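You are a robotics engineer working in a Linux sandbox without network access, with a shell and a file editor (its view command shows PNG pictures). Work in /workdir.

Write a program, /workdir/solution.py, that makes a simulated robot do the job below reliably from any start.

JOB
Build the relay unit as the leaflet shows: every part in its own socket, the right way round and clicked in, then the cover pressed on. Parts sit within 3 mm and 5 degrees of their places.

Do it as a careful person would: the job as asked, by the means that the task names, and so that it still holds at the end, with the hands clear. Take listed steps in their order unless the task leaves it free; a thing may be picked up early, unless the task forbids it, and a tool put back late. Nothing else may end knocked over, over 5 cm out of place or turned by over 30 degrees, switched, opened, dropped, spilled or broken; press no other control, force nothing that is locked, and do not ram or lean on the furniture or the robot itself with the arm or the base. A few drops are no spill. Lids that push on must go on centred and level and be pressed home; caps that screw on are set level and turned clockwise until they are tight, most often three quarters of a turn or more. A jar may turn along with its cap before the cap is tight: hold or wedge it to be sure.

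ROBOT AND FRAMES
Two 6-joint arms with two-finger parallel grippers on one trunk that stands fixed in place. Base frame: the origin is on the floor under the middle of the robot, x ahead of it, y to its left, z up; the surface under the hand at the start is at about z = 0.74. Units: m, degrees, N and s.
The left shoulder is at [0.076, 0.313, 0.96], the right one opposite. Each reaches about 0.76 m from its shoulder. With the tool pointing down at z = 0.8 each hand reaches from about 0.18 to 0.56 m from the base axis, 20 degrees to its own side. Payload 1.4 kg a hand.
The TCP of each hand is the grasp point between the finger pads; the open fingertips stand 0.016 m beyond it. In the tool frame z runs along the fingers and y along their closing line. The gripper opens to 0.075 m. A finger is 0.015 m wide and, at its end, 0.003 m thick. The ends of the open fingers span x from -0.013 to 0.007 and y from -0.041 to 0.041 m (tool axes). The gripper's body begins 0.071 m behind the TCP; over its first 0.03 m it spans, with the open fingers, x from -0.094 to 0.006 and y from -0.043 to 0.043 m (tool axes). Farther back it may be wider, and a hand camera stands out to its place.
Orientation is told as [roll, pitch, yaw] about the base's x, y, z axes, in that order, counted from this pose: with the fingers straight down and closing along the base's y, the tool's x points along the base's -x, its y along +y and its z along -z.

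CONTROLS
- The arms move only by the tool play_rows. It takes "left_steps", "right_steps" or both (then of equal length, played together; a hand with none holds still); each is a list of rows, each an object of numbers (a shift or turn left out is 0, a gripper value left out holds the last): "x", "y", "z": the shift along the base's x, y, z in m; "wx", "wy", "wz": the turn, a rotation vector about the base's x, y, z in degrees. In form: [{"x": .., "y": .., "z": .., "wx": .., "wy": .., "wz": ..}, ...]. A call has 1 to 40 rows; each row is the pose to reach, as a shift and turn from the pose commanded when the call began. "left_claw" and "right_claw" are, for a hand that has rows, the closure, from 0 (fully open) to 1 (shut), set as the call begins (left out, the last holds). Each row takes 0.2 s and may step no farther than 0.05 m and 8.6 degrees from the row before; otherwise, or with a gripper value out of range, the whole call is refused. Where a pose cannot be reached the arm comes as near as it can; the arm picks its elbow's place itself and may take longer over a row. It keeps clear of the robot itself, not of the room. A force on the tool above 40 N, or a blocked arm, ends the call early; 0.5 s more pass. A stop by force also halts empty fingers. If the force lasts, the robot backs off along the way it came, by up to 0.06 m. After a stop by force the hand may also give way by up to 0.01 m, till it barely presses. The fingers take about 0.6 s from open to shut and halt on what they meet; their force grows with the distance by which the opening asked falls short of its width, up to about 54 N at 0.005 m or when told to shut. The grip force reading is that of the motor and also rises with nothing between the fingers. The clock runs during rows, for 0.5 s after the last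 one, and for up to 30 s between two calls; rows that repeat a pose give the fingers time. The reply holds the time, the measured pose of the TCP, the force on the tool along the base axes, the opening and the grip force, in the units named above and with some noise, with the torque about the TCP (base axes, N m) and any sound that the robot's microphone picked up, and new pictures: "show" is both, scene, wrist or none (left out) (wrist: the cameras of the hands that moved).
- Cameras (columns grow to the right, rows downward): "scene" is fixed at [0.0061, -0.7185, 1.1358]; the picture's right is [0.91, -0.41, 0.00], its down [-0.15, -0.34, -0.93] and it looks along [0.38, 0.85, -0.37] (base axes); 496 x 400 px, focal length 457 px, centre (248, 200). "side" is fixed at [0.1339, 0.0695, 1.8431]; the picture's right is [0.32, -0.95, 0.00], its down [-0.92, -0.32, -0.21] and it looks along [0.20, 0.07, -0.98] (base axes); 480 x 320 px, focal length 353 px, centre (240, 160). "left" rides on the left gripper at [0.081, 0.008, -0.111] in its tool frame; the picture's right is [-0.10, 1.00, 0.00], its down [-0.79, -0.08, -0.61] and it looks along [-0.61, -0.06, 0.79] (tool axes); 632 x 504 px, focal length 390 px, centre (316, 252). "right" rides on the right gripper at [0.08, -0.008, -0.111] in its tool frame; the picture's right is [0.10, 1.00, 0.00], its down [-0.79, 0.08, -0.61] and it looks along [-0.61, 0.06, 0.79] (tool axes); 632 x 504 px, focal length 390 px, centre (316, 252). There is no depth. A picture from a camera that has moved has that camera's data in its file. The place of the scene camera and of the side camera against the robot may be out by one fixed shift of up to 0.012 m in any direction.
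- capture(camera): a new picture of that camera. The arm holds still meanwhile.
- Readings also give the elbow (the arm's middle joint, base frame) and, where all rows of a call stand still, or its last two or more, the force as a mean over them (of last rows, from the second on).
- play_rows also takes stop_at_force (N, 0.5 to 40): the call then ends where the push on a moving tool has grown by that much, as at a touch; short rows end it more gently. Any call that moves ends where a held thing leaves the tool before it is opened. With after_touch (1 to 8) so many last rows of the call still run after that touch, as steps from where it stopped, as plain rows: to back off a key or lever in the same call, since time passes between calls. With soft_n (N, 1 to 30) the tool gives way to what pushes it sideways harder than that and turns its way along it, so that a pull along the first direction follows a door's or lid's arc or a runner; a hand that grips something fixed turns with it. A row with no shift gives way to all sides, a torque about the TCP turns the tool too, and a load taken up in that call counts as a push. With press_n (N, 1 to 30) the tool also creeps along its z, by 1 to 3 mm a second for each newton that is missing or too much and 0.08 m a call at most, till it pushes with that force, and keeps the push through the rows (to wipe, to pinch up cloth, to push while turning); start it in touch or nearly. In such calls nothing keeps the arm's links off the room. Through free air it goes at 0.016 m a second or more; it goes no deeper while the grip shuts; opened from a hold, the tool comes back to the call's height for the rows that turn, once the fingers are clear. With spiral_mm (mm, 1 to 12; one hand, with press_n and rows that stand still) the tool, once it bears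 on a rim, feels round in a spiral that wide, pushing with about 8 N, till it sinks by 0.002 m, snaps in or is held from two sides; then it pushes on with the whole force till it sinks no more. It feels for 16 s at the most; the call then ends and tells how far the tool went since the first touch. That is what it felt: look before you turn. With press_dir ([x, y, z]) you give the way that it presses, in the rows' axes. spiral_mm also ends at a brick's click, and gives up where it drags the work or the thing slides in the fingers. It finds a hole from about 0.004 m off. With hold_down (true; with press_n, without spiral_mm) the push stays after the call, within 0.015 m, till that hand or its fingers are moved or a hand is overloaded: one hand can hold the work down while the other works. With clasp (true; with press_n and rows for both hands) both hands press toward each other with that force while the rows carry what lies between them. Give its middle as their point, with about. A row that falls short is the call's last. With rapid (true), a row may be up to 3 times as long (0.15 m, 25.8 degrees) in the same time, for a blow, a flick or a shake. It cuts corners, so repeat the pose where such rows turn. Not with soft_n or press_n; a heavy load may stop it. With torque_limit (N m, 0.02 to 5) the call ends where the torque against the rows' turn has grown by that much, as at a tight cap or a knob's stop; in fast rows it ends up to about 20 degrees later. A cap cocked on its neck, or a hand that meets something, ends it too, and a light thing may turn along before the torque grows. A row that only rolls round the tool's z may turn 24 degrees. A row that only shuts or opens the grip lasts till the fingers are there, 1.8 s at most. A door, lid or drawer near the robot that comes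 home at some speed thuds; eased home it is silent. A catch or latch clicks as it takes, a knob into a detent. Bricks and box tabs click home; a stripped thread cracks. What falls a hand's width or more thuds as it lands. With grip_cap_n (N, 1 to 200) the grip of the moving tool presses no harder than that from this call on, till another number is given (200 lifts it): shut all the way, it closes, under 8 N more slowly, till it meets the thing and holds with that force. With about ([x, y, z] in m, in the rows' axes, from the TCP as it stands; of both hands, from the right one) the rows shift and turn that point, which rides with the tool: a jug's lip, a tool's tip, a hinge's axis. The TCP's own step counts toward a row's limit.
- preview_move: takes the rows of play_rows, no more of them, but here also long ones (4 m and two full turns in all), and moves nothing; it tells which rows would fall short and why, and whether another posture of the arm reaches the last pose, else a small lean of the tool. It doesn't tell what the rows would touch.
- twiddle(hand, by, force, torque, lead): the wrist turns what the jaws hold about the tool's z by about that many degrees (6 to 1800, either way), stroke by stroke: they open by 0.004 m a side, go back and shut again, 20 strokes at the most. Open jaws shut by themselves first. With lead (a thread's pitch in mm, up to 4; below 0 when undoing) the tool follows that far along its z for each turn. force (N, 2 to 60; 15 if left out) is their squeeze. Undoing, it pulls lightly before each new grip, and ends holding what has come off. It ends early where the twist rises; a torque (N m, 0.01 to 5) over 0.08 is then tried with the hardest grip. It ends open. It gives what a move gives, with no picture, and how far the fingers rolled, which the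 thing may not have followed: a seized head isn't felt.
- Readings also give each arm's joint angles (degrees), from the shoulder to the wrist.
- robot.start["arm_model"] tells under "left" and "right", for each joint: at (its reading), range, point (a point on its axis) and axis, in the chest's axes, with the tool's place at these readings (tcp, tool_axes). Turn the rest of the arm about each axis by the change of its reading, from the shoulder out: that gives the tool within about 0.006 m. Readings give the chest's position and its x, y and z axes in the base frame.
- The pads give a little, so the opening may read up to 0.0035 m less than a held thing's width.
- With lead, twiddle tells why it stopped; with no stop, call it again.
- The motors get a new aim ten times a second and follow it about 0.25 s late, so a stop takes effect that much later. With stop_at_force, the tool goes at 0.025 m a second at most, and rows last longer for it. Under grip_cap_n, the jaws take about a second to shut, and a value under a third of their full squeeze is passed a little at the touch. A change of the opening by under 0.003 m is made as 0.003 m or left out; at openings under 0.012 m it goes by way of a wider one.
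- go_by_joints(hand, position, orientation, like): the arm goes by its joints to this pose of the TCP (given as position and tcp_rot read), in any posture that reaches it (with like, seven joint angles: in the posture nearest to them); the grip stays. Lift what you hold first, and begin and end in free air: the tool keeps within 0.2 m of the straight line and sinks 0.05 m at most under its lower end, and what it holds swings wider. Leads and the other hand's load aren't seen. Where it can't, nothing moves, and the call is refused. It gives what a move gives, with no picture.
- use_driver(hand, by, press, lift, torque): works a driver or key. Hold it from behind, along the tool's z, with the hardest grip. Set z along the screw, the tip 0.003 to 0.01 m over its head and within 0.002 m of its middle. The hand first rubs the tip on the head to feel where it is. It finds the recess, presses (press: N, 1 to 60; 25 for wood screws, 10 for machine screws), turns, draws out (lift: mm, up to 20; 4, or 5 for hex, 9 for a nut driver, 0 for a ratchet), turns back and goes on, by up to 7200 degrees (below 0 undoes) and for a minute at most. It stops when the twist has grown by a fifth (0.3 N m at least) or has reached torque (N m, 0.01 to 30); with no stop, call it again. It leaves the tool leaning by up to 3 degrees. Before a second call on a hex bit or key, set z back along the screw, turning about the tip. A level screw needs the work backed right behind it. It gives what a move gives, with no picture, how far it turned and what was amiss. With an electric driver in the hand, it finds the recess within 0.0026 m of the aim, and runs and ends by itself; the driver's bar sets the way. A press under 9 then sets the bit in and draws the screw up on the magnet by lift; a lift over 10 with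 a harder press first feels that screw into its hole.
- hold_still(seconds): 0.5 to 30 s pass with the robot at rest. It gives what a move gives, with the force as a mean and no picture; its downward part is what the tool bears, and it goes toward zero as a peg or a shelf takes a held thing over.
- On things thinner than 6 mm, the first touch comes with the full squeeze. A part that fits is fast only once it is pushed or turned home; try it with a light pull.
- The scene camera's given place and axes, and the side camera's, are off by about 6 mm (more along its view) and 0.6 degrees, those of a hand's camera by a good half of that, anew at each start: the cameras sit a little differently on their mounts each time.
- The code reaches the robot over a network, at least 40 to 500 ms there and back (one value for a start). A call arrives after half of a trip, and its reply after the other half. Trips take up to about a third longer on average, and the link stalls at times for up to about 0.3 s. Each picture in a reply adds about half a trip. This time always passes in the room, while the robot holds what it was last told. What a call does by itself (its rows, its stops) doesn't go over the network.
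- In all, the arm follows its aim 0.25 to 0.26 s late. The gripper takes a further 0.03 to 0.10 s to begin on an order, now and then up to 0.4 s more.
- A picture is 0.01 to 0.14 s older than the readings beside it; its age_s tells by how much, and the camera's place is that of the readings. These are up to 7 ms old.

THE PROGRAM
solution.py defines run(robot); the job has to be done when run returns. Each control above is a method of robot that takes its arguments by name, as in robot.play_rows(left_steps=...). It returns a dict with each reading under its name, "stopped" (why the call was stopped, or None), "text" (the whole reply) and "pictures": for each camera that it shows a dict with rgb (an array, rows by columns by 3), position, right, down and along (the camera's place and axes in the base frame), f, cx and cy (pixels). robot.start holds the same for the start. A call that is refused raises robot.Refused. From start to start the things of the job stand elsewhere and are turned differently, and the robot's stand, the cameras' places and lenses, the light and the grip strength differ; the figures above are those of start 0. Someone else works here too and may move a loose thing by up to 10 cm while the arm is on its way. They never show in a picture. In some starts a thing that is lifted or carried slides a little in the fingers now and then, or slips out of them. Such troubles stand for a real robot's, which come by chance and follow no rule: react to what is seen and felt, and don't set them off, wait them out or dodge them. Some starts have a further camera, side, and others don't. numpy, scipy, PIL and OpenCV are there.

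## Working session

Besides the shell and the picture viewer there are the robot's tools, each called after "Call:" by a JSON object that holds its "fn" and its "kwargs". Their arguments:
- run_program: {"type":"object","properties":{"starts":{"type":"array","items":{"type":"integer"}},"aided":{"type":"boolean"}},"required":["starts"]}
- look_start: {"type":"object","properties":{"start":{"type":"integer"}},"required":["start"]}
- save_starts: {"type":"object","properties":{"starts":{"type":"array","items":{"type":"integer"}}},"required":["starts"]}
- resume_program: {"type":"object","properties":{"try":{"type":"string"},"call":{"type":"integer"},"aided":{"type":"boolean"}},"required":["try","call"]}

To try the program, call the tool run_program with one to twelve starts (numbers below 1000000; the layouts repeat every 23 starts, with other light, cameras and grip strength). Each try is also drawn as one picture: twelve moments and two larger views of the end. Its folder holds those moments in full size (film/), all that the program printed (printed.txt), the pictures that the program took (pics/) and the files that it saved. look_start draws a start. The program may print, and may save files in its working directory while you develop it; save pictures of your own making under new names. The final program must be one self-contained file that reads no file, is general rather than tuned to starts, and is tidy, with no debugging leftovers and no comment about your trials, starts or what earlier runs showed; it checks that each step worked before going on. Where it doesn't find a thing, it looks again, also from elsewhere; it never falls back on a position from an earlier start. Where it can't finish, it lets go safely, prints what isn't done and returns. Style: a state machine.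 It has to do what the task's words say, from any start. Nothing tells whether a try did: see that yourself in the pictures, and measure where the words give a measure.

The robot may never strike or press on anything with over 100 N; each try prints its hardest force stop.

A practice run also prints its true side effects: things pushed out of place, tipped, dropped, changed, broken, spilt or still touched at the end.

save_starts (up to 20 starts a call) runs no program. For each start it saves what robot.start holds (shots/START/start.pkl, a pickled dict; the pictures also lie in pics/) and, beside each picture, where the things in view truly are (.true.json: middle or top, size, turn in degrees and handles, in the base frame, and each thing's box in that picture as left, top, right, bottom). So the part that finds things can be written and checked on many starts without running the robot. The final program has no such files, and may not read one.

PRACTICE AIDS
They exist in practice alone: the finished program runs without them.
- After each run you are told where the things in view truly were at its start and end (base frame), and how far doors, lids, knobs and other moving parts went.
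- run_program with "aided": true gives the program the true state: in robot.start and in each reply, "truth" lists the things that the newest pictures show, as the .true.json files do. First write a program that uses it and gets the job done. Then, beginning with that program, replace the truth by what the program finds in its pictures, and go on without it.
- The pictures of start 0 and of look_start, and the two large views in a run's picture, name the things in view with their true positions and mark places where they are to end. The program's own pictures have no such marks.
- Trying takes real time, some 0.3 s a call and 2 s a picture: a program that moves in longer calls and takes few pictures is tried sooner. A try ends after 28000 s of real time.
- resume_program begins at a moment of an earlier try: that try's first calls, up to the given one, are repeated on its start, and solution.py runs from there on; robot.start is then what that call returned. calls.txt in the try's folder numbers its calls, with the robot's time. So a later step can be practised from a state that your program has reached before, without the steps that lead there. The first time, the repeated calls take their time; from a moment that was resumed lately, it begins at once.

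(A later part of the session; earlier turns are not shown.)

Call:
{"fn": "run_program", "kwargs": {"starts": [324,325,326,327,328,329,330,331,332,333,334,335], "aided": false}}

```text
start 324: the program ran to its end; ended at 2040 s after 1092 calls; force stops 0; side effects: none; picture: runs/070_start324/film.png
truly, at the start (base frame, m): relay board middle [0.333, 0.42, 0.769], turned -90.0 degrees; orange relay middle [0.518, 0.523, 0.751], turned 92.0 degrees; red fuse middle [0.567, 0.082, 0.742], turned 32.0 degrees; terminal block middle [0.652, -0.08, 0.747], turned 103.0 degrees; blue relay middle [0.651, 0.423, 0.746], turned 74.0 degrees; yellow fuse middle [0.366, -0.273, 0.742], turned 170.0 degrees; terminal block middle [0.5, -0.023, 0.755], turned -83.0 degrees; blue relay middle [0.524, 0.305, 0.754], turned -138.0 degrees; blue fuse middle [0.687, -0.121, 0.742], turned 172.0 degrees; terminal block middle [0.541, -0.211, 0.755], turned -113.0 degrees; orange relay middle [0.437, 0.457, 0.754], turned 169.0 degrees; green fuse middle [0.329, 0.166, 0.742], turned 46.0 degrees; terminal block middle [0.6, 0.009, 0.747], turned -125.0 degrees; radio module middle [0.534, 0.425, 0.756], turned 0.0 degrees; heat sink middle [0.233, 0.288, 0.75], turned 165.0 degrees; clear cover middle [0.304, -0.095, 0.763], turned -67.0 degrees
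truly, at the end (base frame, m): relay board middle [0.433, 0.15, 0.775], turned -90.0 degrees; orange relay middle [0.433, 0.078, 0.78], turned -90.0 degrees; red fuse middle [0.473, 0.222, 0.775], turned -91.0 degrees; terminal block middle [0.391, 0.11, 0.775], turned -91.0 degrees; blue relay middle [0.433, 0.109, 0.78], turned -91.0 degrees; yellow fuse middle [0.472, 0.191, 0.775], turned -90.0 degrees; terminal block middle [0.392, 0.222, 0.775], turned -90.0 degrees; blue relay middle [0.433, 0.191, 0.78], turned -91.0 degrees; blue fuse middle [0.472, 0.109, 0.775], turned 90.0 degrees; terminal block middle [0.391, 0.192, 0.775], turned -91.0 degrees; orange relay middle [0.434, 0.222, 0.78], turned -90.0 degrees; terminal block middle [0.391, 0.079, 0.775], turned -91.0 degrees; radio module middle [0.472, 0.15, 0.773], turned -90.0 degrees; heat sink middle [0.392, 0.15, 0.775], turned 89.0 degrees; clear cover middle [0.433, 0.15, 0.787], turned -90.0 degrees; board rest middle [0.333, 0.42, 0.748], turned -90.0 degrees
insert: the blue relay did not find its seat
The relay unit is built.

start 325: the program ran to its end; ended at 1725 s after 1008 calls; force stops 0; side effects: none; picture: runs/070_start325/film.png
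truly, at the start (base frame, m): relay board middle [0.265, 0.336, 0.769], turned 94.0 degrees; orange relay middle [0.416, 0.473, 0.753], turned -173.0 degrees; red fuse middle [0.349, -0.029, 0.747], turned 48.0 degrees; terminal block middle [0.313, 0.174, 0.747], turned -17.0 degrees; blue relay middle [0.514, 0.346, 0.754], turned -177.0 degrees; yellow fuse middle [0.553, -0.3, 0.75], turned 126.0 degrees; terminal block middle [0.463, -0.058, 0.747], turned -170.0 degrees; blue relay middle [0.493, 0.288, 0.754], turned -35.0 degrees; blue fuse middle [0.511, -0.243, 0.75], turned -66.0 degrees; terminal block middle [0.627, -0.233, 0.747], turned -22.0 degrees; orange relay middle [0.428, 0.419, 0.754], turned 174.0 degrees; green fuse middle [0.654, -0.181, 0.742], turned -144.0 degrees; terminal block middle [0.576, 0.062, 0.747], turned 124.0 degrees; radio module middle [0.555, 0.433, 0.756], turned -11.0 degrees; heat sink middle [0.483, 0.496, 0.754], turned 107.0 degrees; clear cover middle [0.327, -0.183, 0.763], turned 114.0 degrees
truly, at the end (base frame, m): relay board middle [0.434, 0.101, 0.775], turned -90.0 degrees; orange relay middle [0.434, 0.029, 0.78], turned -90.0 degrees; red fuse middle [0.473, 0.173, 0.775], turned -90.0 degrees; terminal block middle [0.392, 0.142, 0.775], turned -90.0 degrees; blue relay middle [0.434, 0.059, 0.78], turned -90.0 degrees; yellow fuse middle [0.473, 0.142, 0.775], turned 90.0 degrees; terminal block middle [0.392, 0.173, 0.775], turned -90.0 degrees; blue relay middle [0.434, 0.142, 0.78], turned -90.0 degrees; blue fuse middle [0.473, 0.06, 0.775], turned 90.0 degrees; terminal block middle [0.392, 0.06, 0.775], turned -90.0 degrees; orange relay middle [0.434, 0.173, 0.78], turned -90.0 degrees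; green fuse middle [0.473, 0.029, 0.775], turned 90.0 degrees; terminal block middle [0.392, 0.029, 0.775], turned -90.0 degrees; radio module middle [0.473, 0.101, 0.773], turned -90.0 degrees; heat sink middle [0.393, 0.101, 0.775], turned 90.0 degrees; clear cover middle [0.433, 0.1, 0.787], turned 90.0 degrees
push: the heat sink did not go in
push: the heat sink did not go in
The relay unit is built.

start 326: the program ran to its end; ended at 2206 s after 1077 calls; force stops 0; side effects: none; picture: runs/070_start326/film.png
truly, at the start (base frame, m): relay board middle [0.362, 0.248, 0.767], turned 170.0 degrees; orange relay middle [0.541, 0.41, 0.746], turned 64.0 degrees; red fuse middle [0.529, -0.237, 0.75], turned 171.0 degrees; terminal block middle [0.605, 0.134, 0.747], turned 2.0 degrees; blue relay middle [0.53, 0.217, 0.754], turned -45.0 degrees; yellow fuse middle [0.385, -0.126, 0.742], turned 104.0 degrees; terminal block middle [0.545, -0.307, 0.755], turned -78.0 degrees; blue relay middle [0.49, 0.2, 0.763], turned -92.0 degrees; blue fuse middle [0.597, -0.165, 0.75], turned -116.0 degrees; terminal block middle [0.721, -0.311, 0.747], turned -144.0 degrees; orange relay middle [0.661, 0.353, 0.746], turned -144.0 degrees; green fuse middle [0.766, -0.232, 0.742], turned -88.0 degrees; terminal block middle [0.446, -0.27, 0.747], turned -106.0 degrees; radio module middle [0.602, 0.216, 0.751], turned -69.0 degrees; heat sink middle [0.451, 0.139, 0.75], turned 175.0 degrees; clear cover middle [0.339, -0.297, 0.763], turned -86.0 degrees
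truly, at the end (base frame, m): relay board middle [0.483, -0.001, 0.775], turned -90.0 degrees; orange relay middle [0.483, 0.071, 0.78], turned -89.0 degrees; red fuse middle [0.522, 0.072, 0.775], turned 90.0 degrees; terminal block middle [0.441, 0.04, 0.775], turned -90.0 degrees; blue relay middle [0.484, -0.042, 0.78], turned -89.0 degrees; yellow fuse middle [0.522, 0.041, 0.775], turned 90.0 degrees; terminal block middle [0.441, 0.071, 0.775], turned -90.0 degrees; blue relay middle [0.483, 0.04, 0.78], turned -90.0 degrees; blue fuse middle [0.523, -0.041, 0.775], turned -90.0 degrees; terminal block middle [0.442, -0.042, 0.775], turned -90.0 degrees; orange relay middle [0.484, -0.073, 0.78], turned -89.0 degrees; green fuse middle [0.523, -0.072, 0.775], turned 90.0 degrees; terminal block middle [0.442, -0.073, 0.775], turned -90.0 degrees; radio module middle [0.522, 0.0, 0.773], turned -90.0 degrees; heat sink middle [0.442, -0.001, 0.775], turned 91.0 degrees; clear cover middle [0.483, 0.0, 0.787], turned 90.0 degrees
hand_over: the hands did not meet
The relay unit is built.

start 327: the program ran to its end; ended at 2025 s after 1112 calls; force stops 0; side effects: none; picture: runs/070_start327/film.png
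truly, at the start (base frame, m): relay board middle [0.335, 0.208, 0.769], turned -74.0 degrees; orange relay middle [0.484, 0.343, 0.752], turned 85.0 degrees; red fuse middle [0.351, -0.159, 0.742], turned 127.0 degrees; terminal block middle [0.601, -0.092, 0.747], turned -107.0 degrees; blue relay middle [0.461, 0.207, 0.752], turned 175.0 degrees; yellow fuse middle [0.306, -0.144, 0.742], turned -47.0 degrees; terminal block middle [0.638, -0.063, 0.747], turned -30.0 degrees; blue relay middle [0.538, 0.109, 0.751], turned -88.0 degrees; blue fuse middle [0.538, -0.348, 0.75], turned 85.0 degrees; terminal block middle [0.713, -0.294, 0.747], turned 102.0 degrees; orange relay middle [0.51, 0.252, 0.763], turned -94.0 degrees; green fuse middle [0.611, -0.488, 0.742], turned -154.0 degrees; terminal block middle [0.426, -0.194, 0.747], turned -21.0 degrees; radio module middle [0.581, 0.135, 0.756], turned -100.0 degrees; heat sink middle [0.664, 0.252, 0.75], turned -99.0 degrees; clear cover middle [0.359, -0.432, 0.763], turned 0.0 degrees
truly, at the end (base frame, m): relay board middle [0.483, -0.051, 0.775], turned -90.0 degrees; orange relay middle [0.483, -0.123, 0.78], turned -90.0 degrees; red fuse middle [0.522, 0.021, 0.775], turned -90.0 degrees; terminal block middle [0.441, -0.092, 0.775], turned -90.0 degrees; blue relay middle [0.483, -0.01, 0.78], turned -90.0 degrees; yellow fuse middle [0.522, -0.01, 0.775], turned 90.0 degrees; terminal block middle [0.441, 0.021, 0.775], turned -90.0 degrees; blue relay middle [0.483, -0.092, 0.78], turned -89.0 degrees; blue fuse middle [0.522, -0.092, 0.775], turned 90.0 degrees; terminal block middle [0.441, -0.01, 0.775], turned -90.0 degrees; orange relay middle [0.483, 0.021, 0.78], turned -90.0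 degrees; green fuse middle [0.522, -0.123, 0.775], turned -90.0 degrees; terminal block middle [0.441, -0.123, 0.775], turned -90.0 degrees; radio module middle [0.522, -0.051, 0.773], turned -90.0 degrees; heat sink middle [0.442, -0.051, 0.775], turned -91.0 degrees; clear cover middle [0.483, -0.05, 0.787], turned 90.0 degrees
pick: the red fuse is not where it was
push: the green fuse did not go in
hand_over: the hands did not meet
The relay unit is built.

start 328: the program ran to its end; ended at 1959 s after 1049 calls; force stops 0; side effects: none; picture: runs/070_start328/film.png
truly, at the start (base frame, m): relay board middle [0.333, 0.174, 0.769], turned 113.0 degrees; orange relay middle [0.478, 0.283, 0.753], turned -180.0 degrees; red fuse middle [0.561, -0.26, 0.75], turned -166.0 degrees; terminal block middle [0.422, -0.229, 0.747], turned -91.0 degrees; blue relay middle [0.479, 0.187, 0.753], turned -180.0 degrees; yellow fuse middle [0.464, -0.408, 0.742], turned -122.0 degrees; terminal block middle [0.565, -0.483, 0.747], turned 79.0 degrees; blue relay middle [0.563, 0.146, 0.754], turned -93.0 degrees; blue fuse middle [0.572, -0.363, 0.75], turned 77.0 degrees; terminal block middle [0.33, -0.181, 0.747], turned 64.0 degrees; orange relay middle [0.64, 0.223, 0.746], turned 65.0 degrees; green fuse middle [0.623, -0.433, 0.742], turned 159.0 degrees; terminal block middle [0.545, -0.409, 0.755], turned -134.0 degrees; radio module middle [0.628, 0.261, 0.749], turned -180.0 degrees; heat sink middle [0.588, 0.082, 0.75], turned -48.0 degrees; clear cover middle [0.363, -0.363, 0.763], turned -94.0 degrees
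truly, at the end (base frame, m): relay board middle [0.483, -0.05, 0.775], turned -90.0 degrees; orange relay middle [0.483, 0.022, 0.78], turned -90.0 degrees; red fuse middle [0.522, 0.022, 0.775], turned 90.0 degrees; terminal block middle [0.44, -0.091, 0.775], turned -90.0 degrees; blue relay middle [0.483, -0.009, 0.78], turned -89.0 degrees; yellow fuse middle [0.522, -0.009, 0.775], turned 89.0 degrees; terminal block middle [0.44, -0.122, 0.775], turned -90.0 degrees; blue relay middle [0.482, -0.091, 0.78], turned -91.0 degrees; blue fuse middle [0.521, -0.091, 0.775], turned 90.0 degrees; terminal block middle [0.441, -0.009, 0.775], turned -90.0 degrees; orange relay middle [0.482, -0.122, 0.78], turned -90.0 degrees; green fuse middle [0.521, -0.122, 0.775], turned -90.0 degrees; terminal block middle [0.441, 0.022, 0.775], turned -90.0 degrees; radio module middle [0.522, -0.05, 0.773], turned -90.0 degrees; heat sink middle [0.442, -0.05, 0.775], turned -90.0 degrees; clear cover middle [0.483, -0.05, 0.787], turned 90.0 degrees
hand_over: the hands did not meet
hand_over: the fingers did not close on the terminal block as they should
The relay unit is built.

start 329: the program ran to its end; ended at 2886 s after 1433 calls; force stops 1, the hardest at 40 N; side effects: none; picture: runs/070_start329/film.png
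truly, at the start (base frame, m): relay board middle [0.418, 0.469, 0.766], turned -81.0 degrees; orange relay middle [0.637, 0.463, 0.754], turned 126.0 degrees; red fuse middle [0.429, 0.104, 0.742], turned -70.0 degrees; terminal block middle [0.394, -0.061, 0.747], turned -88.0 degrees; blue relay middle [0.57, 0.341, 0.763], turned -90.0 degrees; yellow fuse middle [0.632, 0.041, 0.742], turned 111.0 degrees; terminal block middle [0.342, -0.081, 0.747], turned 46.0 degrees; blue relay middle [0.559, 0.256, 0.754], turned -90.0 degrees; blue fuse middle [0.795, -0.233, 0.742], turned -108.0 degrees; terminal block middle [0.408, -0.008, 0.747], turned 115.0 degrees; orange relay middle [0.753, 0.395, 0.746], turned 65.0 degrees; green fuse middle [0.704, -0.09, 0.742], turned -140.0 degrees; terminal block middle [0.701, 0.083, 0.747], turned 60.0 degrees; radio module middle [0.662, 0.527, 0.748], turned 53.0 degrees; heat sink middle [0.347, 0.139, 0.75], turned -84.0 degrees; clear cover middle [0.414, -0.262, 0.763], turned 81.0 degrees
truly, at the end (base frame, m): relay board middle [0.533, 0.101, 0.775], turned -90.0 degrees; orange relay middle [0.533, 0.173, 0.78], turned -90.0 degrees; red fuse middle [0.572, 0.173, 0.775], turned -90.0 degrees; terminal block middle [0.491, 0.172, 0.775], turned -90.0 degrees; blue relay middle [0.533, 0.142, 0.781], turned -90.0 degrees; yellow fuse middle [0.572, 0.142, 0.775], turned -90.0 degrees; terminal block middle [0.491, 0.141, 0.775], turned -90.0 degrees; blue relay middle [0.533, 0.06, 0.78], turned -90.0 degrees; blue fuse middle [0.572, 0.06, 0.775], turned -90.0 degrees; terminal block middle [0.491, 0.059, 0.775], turned -90.0 degrees; orange relay middle [0.533, 0.029, 0.781], turned -89.0 degrees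; green fuse middle [0.572, 0.029, 0.775], turned -91.0 degrees; terminal block middle [0.491, 0.028, 0.775], turned -90.0 degrees; radio module middle [0.572, 0.101, 0.773], turned -90.0 degrees; heat sink middle [0.492, 0.1, 0.775], turned -90.0 degrees; clear cover middle [0.533, 0.1, 0.787], turned 90.0 degrees
hand_over: the orange relay does not look to the other hand as it should
pick: the fingers did not close on the blue fuse as they should
The relay unit is built.

start 330: the program ran to its end; ended at 2395 s after 1135 calls; force stops 0; side effects: none; picture: runs/070_start330/film.png
truly, at the start (base frame, m): relay board middle [0.313, 0.434, 0.768], turned 101.0 degrees; orange relay middle [0.439, 0.442, 0.746], turned -68.0 degrees; red fuse middle [0.304, 0.107, 0.742], turned 26.0 degrees; terminal block middle [0.44, -0.188, 0.755], turned -16.0 degrees; blue relay middle [0.497, 0.321, 0.754], turned 149.0 degrees; yellow fuse middle [0.583, -0.016, 0.742], turned -148.0 degrees; terminal block middle [0.307, -0.07, 0.747], turned 139.0 degrees; blue relay middle [0.587, 0.116, 0.746], turned -113.0 degrees; blue fuse middle [0.349, -0.078, 0.749], turned 142.0 degrees; terminal block middle [0.333, 0.013, 0.747], turned -147.0 degrees; orange relay middle [0.714, 0.319, 0.746], turned -8.0 degrees; green fuse middle [0.519, -0.371, 0.742], turned 85.0 degrees; terminal block middle [0.617, -0.261, 0.747], turned 44.0 degrees; radio module middle [0.598, 0.312, 0.748], turned 117.0 degrees; heat sink middle [0.472, 0.179, 0.755], turned 81.0 degrees; clear cover middle [0.311, -0.272, 0.763], turned -112.0 degrees
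truly, at the end (base frame, m): relay board middle [0.433, 0.05, 0.775], turned -90.0 degrees; orange relay middle [0.433, 0.122, 0.78], turned -89.0 degrees; red fuse middle [0.472, 0.122, 0.775], turned -89.0 degrees; terminal block middle [0.391, 0.122, 0.775], turned -90.0 degrees; blue relay middle [0.433, 0.091, 0.78], turned -90.0 degrees; yellow fuse middle [0.472, 0.091, 0.775], turned 90.0 degrees; terminal block middle [0.391, 0.091, 0.775], turned -90.0 degrees; blue relay middle [0.433, 0.009, 0.78], turned -90.0 degrees; blue fuse middle [0.472, 0.009, 0.775], turned 90.0 degrees; terminal block middle [0.391, 0.009, 0.775], turned -89.0 degrees; orange relay middle [0.433, -0.022, 0.78], turned -89.0 degrees; green fuse middle [0.472, -0.022, 0.775], turned 91.0 degrees; terminal block middle [0.391, -0.022, 0.775], turned -90.0 degrees; radio module middle [0.472, 0.05, 0.773], turned -90.0 degrees; heat sink middle [0.392, 0.05, 0.775], turned 90.0 degrees; clear cover middle [0.433, 0.05, 0.787], turned -90.0 degrees
pick: the heat sink is not where it was
pick: the heat sink is not where it was
hand_over: the radio module in the hand could not be made out
The relay unit is built.

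start 331: the program ran to its end; ended at 2327 s after 1236 calls; force stops 0; side effects: none; picture: runs/070_start331/film.png
truly, at the start (base frame, m): relay board middle [0.36, 0.32, 0.766], turned 175.0 degrees; orange relay middle [0.756, 0.422, 0.746], turned 103.0 degrees; red fuse middle [0.747, -0.31, 0.742], turned 60.0 degrees; terminal block middle [0.357, -0.067, 0.747], turned 33.0 degrees; blue relay middle [0.612, 0.296, 0.754], turned 166.0 degrees; yellow fuse middle [0.396, -0.13, 0.742], turned 127.0 degrees; terminal block middle [0.545, -0.253, 0.755], turned 90.0 degrees; blue relay middle [0.639, 0.219, 0.754], turned -158.0 degrees; blue fuse middle [0.702, -0.244, 0.742], turned 72.0 degrees; terminal block middle [0.673, -0.348, 0.747], turned 169.0 degrees; orange relay middle [0.516, 0.323, 0.751], turned 161.0 degrees; green fuse middle [0.534, -0.173, 0.75], turned -134.0 degrees; terminal block middle [0.521, -0.095, 0.748], turned 170.0 degrees; radio module middle [0.687, 0.337, 0.748], turned -170.0 degrees; heat sink middle [0.362, 0.15, 0.75], turned 163.0 degrees; clear cover middle [0.383, -0.301, 0.763], turned -79.0 degrees
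truly, at the end (base frame, m): relay board middle [0.532, 0.05, 0.775], turned -90.0 degrees; orange relay middle [0.532, -0.022, 0.78], turned -89.0 degrees; red fuse middle [0.571, 0.122, 0.775], turned 90.0 degrees; terminal block middle [0.49, 0.122, 0.775], turned -90.0 degrees; blue relay middle [0.532, 0.091, 0.78], turned -90.0 degrees; yellow fuse middle [0.571, 0.091, 0.775], turned -90.0 degrees; terminal block middle [0.49, 0.091, 0.775], turned -90.0 degrees; blue relay middle [0.532, 0.009, 0.78], turned -90.0 degrees; blue fuse middle [0.571, 0.009, 0.775], turned -89.0 degrees; terminal block middle [0.49, -0.022, 0.775], turned -90.0 degrees; orange relay middle [0.532, 0.122, 0.78], turned -91.0 degrees; terminal block middle [0.49, 0.009, 0.775], turned -90.0 degrees; radio module middle [0.571, 0.05, 0.773], turned -90.0 degrees; heat sink middle [0.491, 0.05, 0.775], turned -91.0 degrees; clear cover middle [0.533, 0.05, 0.787], turned 90.0 degrees; board rest middle [0.39, 0.341, 0.748], turned -92.0 degrees
The relay unit is built.

start 332: the program ran to its end; ended at 2493 s after 1261 calls; force stops 0; side effects: none; picture: runs/070_start332/film.png
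truly, at the start (base frame, m): relay board middle [0.401, 0.278, 0.766], turned -13.0 degrees; orange relay middle [0.64, 0.474, 0.746], turned 176.0 degrees; red fuse middle [0.399, 0.026, 0.742], turned -114.0 degrees; terminal block middle [0.335, 0.094, 0.747], turned 11.0 degrees; blue relay middle [0.57, 0.291, 0.763], turned -90.0 degrees; yellow fuse middle [0.357, -0.014, 0.742], turned -83.0 degrees; terminal block middle [0.624, -0.104, 0.755], turned 61.0 degrees; blue relay middle [0.671, 0.165, 0.746], turned -28.0 degrees; blue fuse middle [0.516, -0.214, 0.742], turned 168.0 degrees; terminal block middle [0.438, -0.002, 0.748], turned 104.0 degrees; orange relay middle [0.623, 0.326, 0.754], turned -89.0 degrees; green fuse middle [0.563, -0.218, 0.746], turned -122.0 degrees; terminal block middle [0.772, -0.342, 0.747], turned -22.0 degrees; radio module middle [0.669, 0.059, 0.748], turned 172.0 degrees; heat sink middle [0.761, 0.358, 0.75], turned 145.0 degrees; clear cover middle [0.429, -0.345, 0.763], turned -91.0 degrees
truly, at the end (base frame, m): relay board middle [0.533, 0.05, 0.775], turned -90.0 degrees; orange relay middle [0.533, -0.023, 0.78], turned -89.0 degrees; red fuse middle [0.571, 0.122, 0.775], turned -90.0 degrees; terminal block middle [0.49, 0.09, 0.775], turned -90.0 degrees; blue relay middle [0.532, 0.091, 0.78], turned -90.0 degrees; yellow fuse middle [0.571, 0.091, 0.775], turned -90.0 degrees; terminal block middle [0.491, 0.008, 0.775], turned -90.0 degrees; blue relay middle [0.533, 0.009, 0.78], turned -90.0 degrees; blue fuse middle [0.572, 0.009, 0.775], turned -91.0 degrees; terminal block middle [0.49, 0.121, 0.775], turned -91.0 degrees; orange relay middle [0.532, 0.122, 0.78], turned -90.0 degrees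; green fuse middle [0.572, -0.022, 0.775], turned 90.0 degrees; terminal block middle [0.491, -0.023, 0.775], turned -90.0 degrees; radio module middle [0.572, 0.05, 0.773], turned -90.0 degrees; heat sink middle [0.492, 0.049, 0.775], turned 90.0 degrees; clear cover middle [0.533, 0.05, 0.787], turned 90.0 degrees
pick: the blue fuse is not where it was
pick: the fingers did not get down to the heat sink
insert: the heat sink did not find its seat
The relay unit is built.

start 333: the program ran to its end; ended at 2083 s after 1121 calls; force stops 1, the hardest at 40 N; side effects: none; picture: runs/070_start333/film.png
truly, at the start (base frame, m): relay board middle [0.326, 0.154, 0.765], turned 91.0 degrees; orange relay middle [0.742, 0.327, 0.746], turned -168.0 degrees; red fuse middle [0.59, -0.182, 0.742], turned -21.0 degrees; terminal block middle [0.361, -0.083, 0.747], turned 61.0 degrees; blue relay middle [0.645, 0.139, 0.746], turned -169.0 degrees; yellow fuse middle [0.619, -0.259, 0.75], turned 59.0 degrees; terminal block middle [0.714, -0.292, 0.747], turned 28.0 degrees; blue relay middle [0.588, 0.098, 0.751], turned -90.0 degrees; blue fuse middle [0.478, -0.361, 0.742], turned -149.0 degrees; terminal block middle [0.557, -0.276, 0.755], turned 33.0 degrees; orange relay middle [0.688, 0.235, 0.746], turned 133.0 degrees; green fuse middle [0.586, -0.126, 0.742], turned -61.0 degrees; terminal block middle [0.394, -0.434, 0.747], turned 159.0 degrees; radio module middle [0.506, 0.332, 0.751], turned 48.0 degrees; heat sink middle [0.298, -0.068, 0.75], turned 30.0 degrees; clear cover middle [0.36, -0.288, 0.763], turned 82.0 degrees
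truly, at the end (base frame, m): relay board middle [0.483, -0.05, 0.775], turned -90.0 degrees; orange relay middle [0.483, -0.122, 0.78], turned -90.0 degrees; red fuse middle [0.522, 0.022, 0.775], turned 90.0 degrees; terminal block middle [0.441, -0.009, 0.775], turned -90.0 degrees; blue relay middle [0.483, -0.091, 0.78], turned -90.0 degrees; yellow fuse middle [0.522, -0.009, 0.775], turned 90.0 degrees; terminal block middle [0.441, -0.091, 0.775], turned -90.0 degrees; blue relay middle [0.483, -0.009, 0.78], turned -90.0 degrees; blue fuse middle [0.522, -0.091, 0.775], turned -89.0 degrees; terminal block middle [0.441, -0.122, 0.775], turned -90.0 degrees; orange relay middle [0.483, 0.022, 0.78], turned -89.0 degrees; green fuse middle [0.522, -0.122, 0.775], turned 90.0 degrees; terminal block middle [0.441, 0.022, 0.775], turned -90.0 degrees; radio module middle [0.522, -0.05, 0.773], turned -90.0 degrees; heat sink middle [0.442, -0.05, 0.775], turned -89.0 degrees; clear cover middle [0.483, -0.05, 0.787], turned 90.0 degrees
hand_over: the hands did not meet
hand_over: the fingers did not close on the terminal block as they should
hand_over: the hands did not meet
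The relay unit is built.

start 334: the program ran to its end; ended at 1943 s after 1078 calls; force stops 0; side effects: none; picture: runs/070_start334/film.png
truly, at the start (base frame, m): relay board middle [0.247, 0.501, 0.768], turned 117.0 degrees; orange relay middle [0.518, 0.605, 0.746], turned 86.0 degrees; red fuse middle [0.545, -0.283, 0.742], turned -104.0 degrees; terminal block middle [0.411, -0.287, 0.747], turned -76.0 degrees; blue relay middle [0.557, 0.413, 0.754], turned -34.0 degrees; yellow fuse middle [0.325, -0.264, 0.742], turned -80.0 degrees; terminal block middle [0.616, -0.145, 0.747], turned 139.0 degrees; blue relay middle [0.317, 0.255, 0.746], turned 168.0 degrees; blue fuse middle [0.508, -0.034, 0.75], turned -106.0 degrees; terminal block middle [0.232, -0.153, 0.747], turned -6.0 degrees; orange relay middle [0.465, 0.556, 0.746], turned 42.0 degrees; green fuse middle [0.303, 0.124, 0.742], turned 65.0 degrees; terminal block middle [0.456, 0.018, 0.747], turned 168.0 degrees; radio module middle [0.433, 0.47, 0.756], turned 157.0 degrees; heat sink middle [0.619, 0.459, 0.75], turned 49.0 degrees; clear cover middle [0.325, -0.126, 0.763], turned -87.0 degrees
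truly, at the end (base frame, m): relay board middle [0.434, 0.15, 0.775], turned -90.0 degrees; orange relay middle [0.434, 0.078, 0.78], turned -90.0 degrees; red fuse middle [0.473, 0.222, 0.775], turned -90.0 degrees; terminal block middle [0.392, 0.222, 0.775], turned -90.0 degrees; blue relay middle [0.434, 0.109, 0.78], turned -90.0 degrees; yellow fuse middle [0.473, 0.191, 0.775], turned 90.0 degrees; terminal block middle [0.392, 0.191, 0.775], turned -90.0 degrees; blue relay middle [0.434, 0.191, 0.78], turned -90.0 degrees; blue fuse middle [0.473, 0.109, 0.775], turned 90.0 degrees; terminal block middle [0.392, 0.109, 0.775], turned -90.0 degrees; orange relay middle [0.434, 0.222, 0.78], turned -90.0 degrees; green fuse middle [0.473, 0.078, 0.775], turned 89.0 degrees; terminal block middle [0.392, 0.078, 0.775], turned -90.0 degrees; radio module middle [0.473, 0.15, 0.773], turned -90.0 degrees; heat sink middle [0.393, 0.15, 0.775], turned -90.0 degrees; clear cover middle [0.433, 0.15, 0.787], turned -90.0 degrees
push: the heat sink did not go in
push: the heat sink did not go in
The relay unit is built.

start 335: the program ran to its end; ended at 2056 s after 967 calls; force stops 0; side effects: none; picture: runs/070_start335/film.png
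truly, at the start (base frame, m): relay board middle [0.341, 0.226, 0.769], turned 171.0 degrees; orange relay middle [0.483, 0.417, 0.746], turned 148.0 degrees; red fuse middle [0.326, 0.009, 0.742], turned -116.0 degrees; terminal block middle [0.315, 0.063, 0.747], turned -114.0 degrees; blue relay middle [0.645, 0.264, 0.746], turned -96.0 degrees; yellow fuse middle [0.647, 0.017, 0.742], turned -96.0 degrees; terminal block middle [0.644, -0.21, 0.747], turned -39.0 degrees; blue relay middle [0.548, 0.223, 0.754], turned -46.0 degrees; blue fuse middle [0.537, -0.153, 0.742], turned 18.0 degrees; terminal block middle [0.628, -0.412, 0.747], turned 63.0 degrees; orange relay middle [0.551, 0.305, 0.754], turned -78.0 degrees; green fuse middle [0.314, -0.092, 0.742], turned -7.0 degrees; terminal block middle [0.546, -0.234, 0.756], turned -79.0 degrees; radio module middle [0.619, 0.364, 0.754], turned 37.0 degrees; heat sink middle [0.522, 0.153, 0.754], turned 122.0 degrees; clear cover middle [0.331, -0.263, 0.763], turned -92.0 degrees
truly, at the end (base frame, m): relay board middle [0.483, -0.001, 0.775], turned -90.0 degrees; orange relay middle [0.483, -0.073, 0.78], turned -90.0 degrees; red fuse middle [0.522, 0.071, 0.775], turned 90.0 degrees; terminal block middle [0.441, 0.071, 0.775], turned -90.0 degrees; blue relay middle [0.483, -0.042, 0.78], turned -90.0 degrees; yellow fuse middle [0.522, 0.04, 0.775], turned 90.0 degrees; terminal block middle [0.441, -0.073, 0.775], turned -90.0 degrees; blue relay middle [0.483, 0.04, 0.78], turned -90.0 degrees; blue fuse middle [0.522, -0.042, 0.775], turned -90.0 degrees; terminal block middle [0.441, -0.042, 0.775], turned -90.0 degrees; orange relay middle [0.483, 0.071, 0.78], turned -90.0 degrees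; green fuse middle [0.522, -0.073, 0.775], turned 90.0 degrees; terminal block middle [0.441, 0.04, 0.775], turned -91.0 degrees; radio module middle [0.522, -0.001, 0.773], turned -90.0 degrees; heat sink middle [0.442, -0.001, 0.775], turned 90.0 degrees; clear cover middle [0.483, 0.0, 0.787], turned -90.0 degrees
pick: the yellow fuse is not where it was
The relay unit is built.
```

```bash
cd /workdir; for s in 324 331 329 333; do echo $s; ls runs/070_start$s/pics | grep png | tail -32 | tr '\n' ' '; echo; done; cat dev/mos.py; grep -n -i "force\|stop" runs/070_start329/calls.txt | grep -v stop_at | head; tail -3 runs/070_start329/calls.txt | cut -c1-300
```

```text
324
903_right.png 905_right.png 907_right.png 911_right.png 915_right.png 916_left.png 918_right.png 919_left.png 921_right.png 922_left.png 924_right.png 925_left.png 927_right.png 928_left.png 930_right.png 931_left.png 936_left.png 939_left.png 941_left.png 943_left.png 945_left.png 947_left.png 954_right.png 957_right.png 978_right.png 981_left.png 985_left.png 987_left.png 989_left.png 991_left.png 993_left.png 997_left.png 
331
926_right.png 927_left.png 929_right.png 930_left.png 935_left.png 937_left.png 939_left.png 941_left.png 943_left.png 945_left.png 947_left.png 954_right.png 957_right.png 960_right.png 962_right.png 964_right.png 966_right.png 968_right.png 972_right.png 976_right.png 977_left.png 979_right.png 980_left.png 982_right.png 983_left.png 985_right.png 986_left.png 991_left.png 993_left.png 995_left.png 997_left.png 999_left.png 
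329
862_right.png 864_right.png 868_right.png 872_right.png 873_left.png 875_right.png 876_left.png 878_right.png 879_left.png 881_right.png 882_left.png 887_left.png 889_left.png 891_left.png 893_left.png 895_left.png 897_left.png 905_right.png 908_right.png 929_right.png 931_right.png 934_right.png 955_right.png 959_right.png 980_right.png 982_right.png 985_right.png 987_right.png 989_right.png 991_right.png 995_right.png 999_right.png 
333
929_left.png 930_right.png 932_left.png 933_right.png 935_left.png 936_right.png 938_left.png 939_right.png 941_left.png 942_right.png 944_left.png 945_right.png 947_left.png 948_right.png 950_left.png 951_right.png 961_right.png 964_left.png 967_right.png 972_left.png 974_left.png 976_left.png 980_left.png 984_left.png 985_right.png 987_left.png 988_right.png 990_left.png 991_right.png 993_left.png 994_right.png 999_right.png 
import sys,glob
from PIL import Image,ImageDraw
run=sys.argv[1]; ns=[a for a in sys.argv[2:] if '=' not in a]; o=dict(a.split('=') for a in sys.argv[2:] if '=' in a)
c=int(o.get('c',4)); z=float(o.get('z',0.7))
ims=[Image.open(glob.glob(f'runs/{run}/pics/{int(n):03d}_*.png')[0]).convert('RGB') for n in ns]
W,H=int(632*z),int(400*z)
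out=Image.new('RGB',(c*W,(len(ims)+c-1)//c*H))
for i,(m,n) in enumerate(zip(ims,ns)):
    m=m.crop((0,0,632,400)).resize((W,H),Image.LANCZOS); ImageDraw.Draw(m).text((3,3),n,fill='red'); out.paste(m,(i%c*W,i//c*H))
out.save('view/a.png')
1431 2880.2 s play_rows
1432 2885.1 s play_rows
1433 2886.3 s play_rows
```

View /workdir/runs/070_start324/film.png

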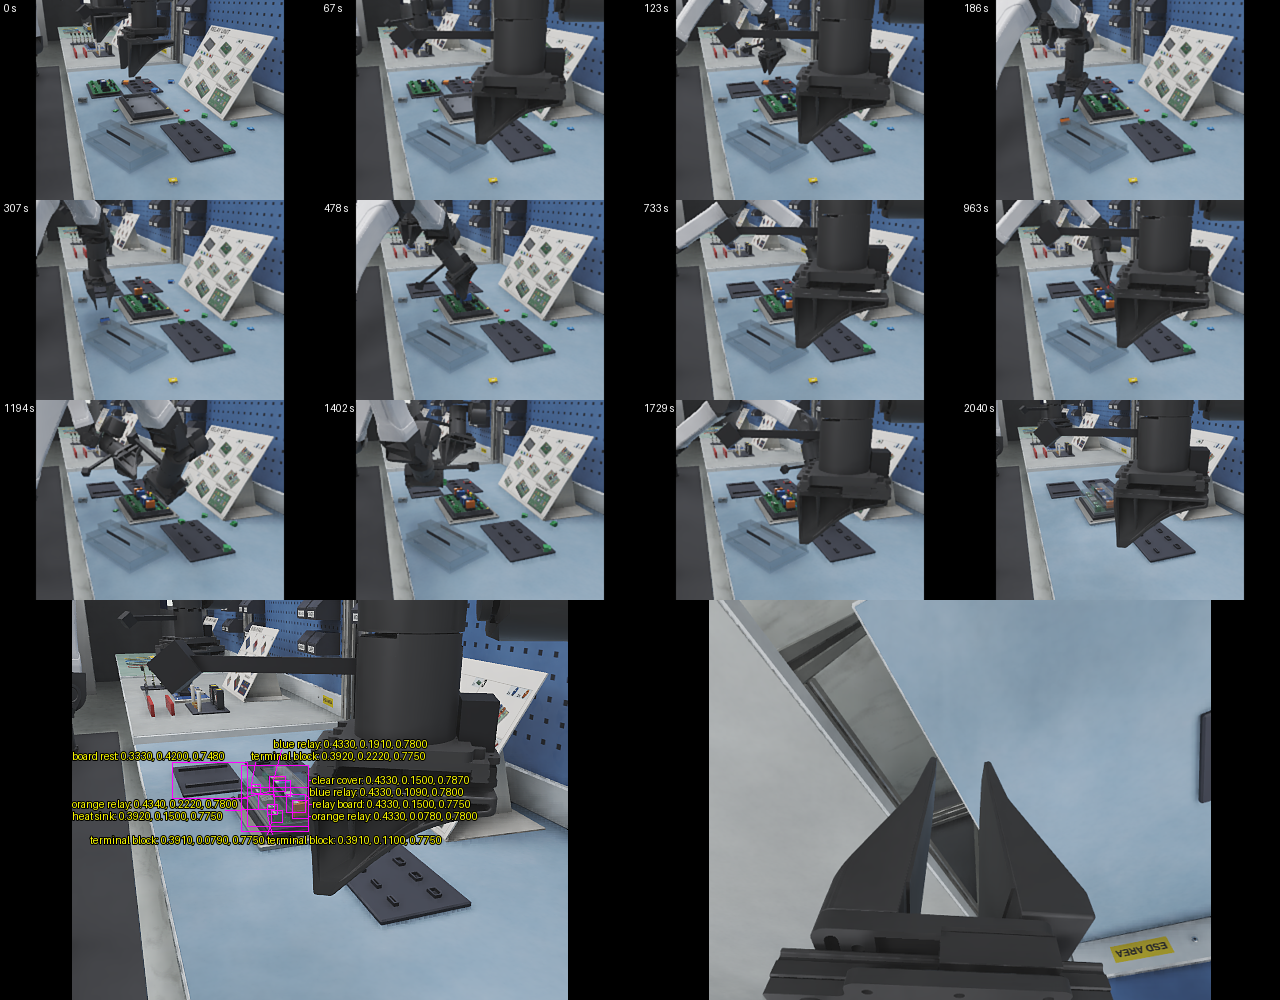

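```bash
cd /workdir; for s in 324 331; do echo $s; ls runs/070_start$s/pics | grep png | sort -n | tail -26 | tr '\n' ' '; echo; done
```

```text
324
1078_left.png 1080_left.png 1086_left.png 1089_left.png 1092_left.png 1094_left.png 1096_left.png 1100_left.png 1102_left.png 1104_left.png 1106_left.png 1108_left.png 1110_left.png 1116_left.png 1119_right.png 1121_right.png 1125_left.png 1127_left.png 1129_left.png 1136_left.png 1138_left.png 1140_left.png 1142_left.png 1144_left.png 1146_left.png 1149_left.png 
331
1238_left.png 1244_left.png 1247_right.png 1249_right.png 1252_right.png 1254_right.png 1256_right.png 1260_right.png 1264_right.png 1265_left.png 1267_right.png 1268_left.png 1270_right.png 1271_left.png 1273_right.png 1274_left.png 1276_right.png 1277_left.png 1282_left.png 1284_left.png 1286_left.png 1288_left.png 1290_left.png 1292_left.png 1294_left.png 1296_left.png 
```

```bash
cd /workdir; python dev/mos.py 070_start324 1119 1121 1136 1149 c=2 z=1.0; cp view/a.png view/b.png; python dev/mos.py 070_start331 1247 1249 1282 1296 c=2 z=1.0
```

```text
(no output)
```

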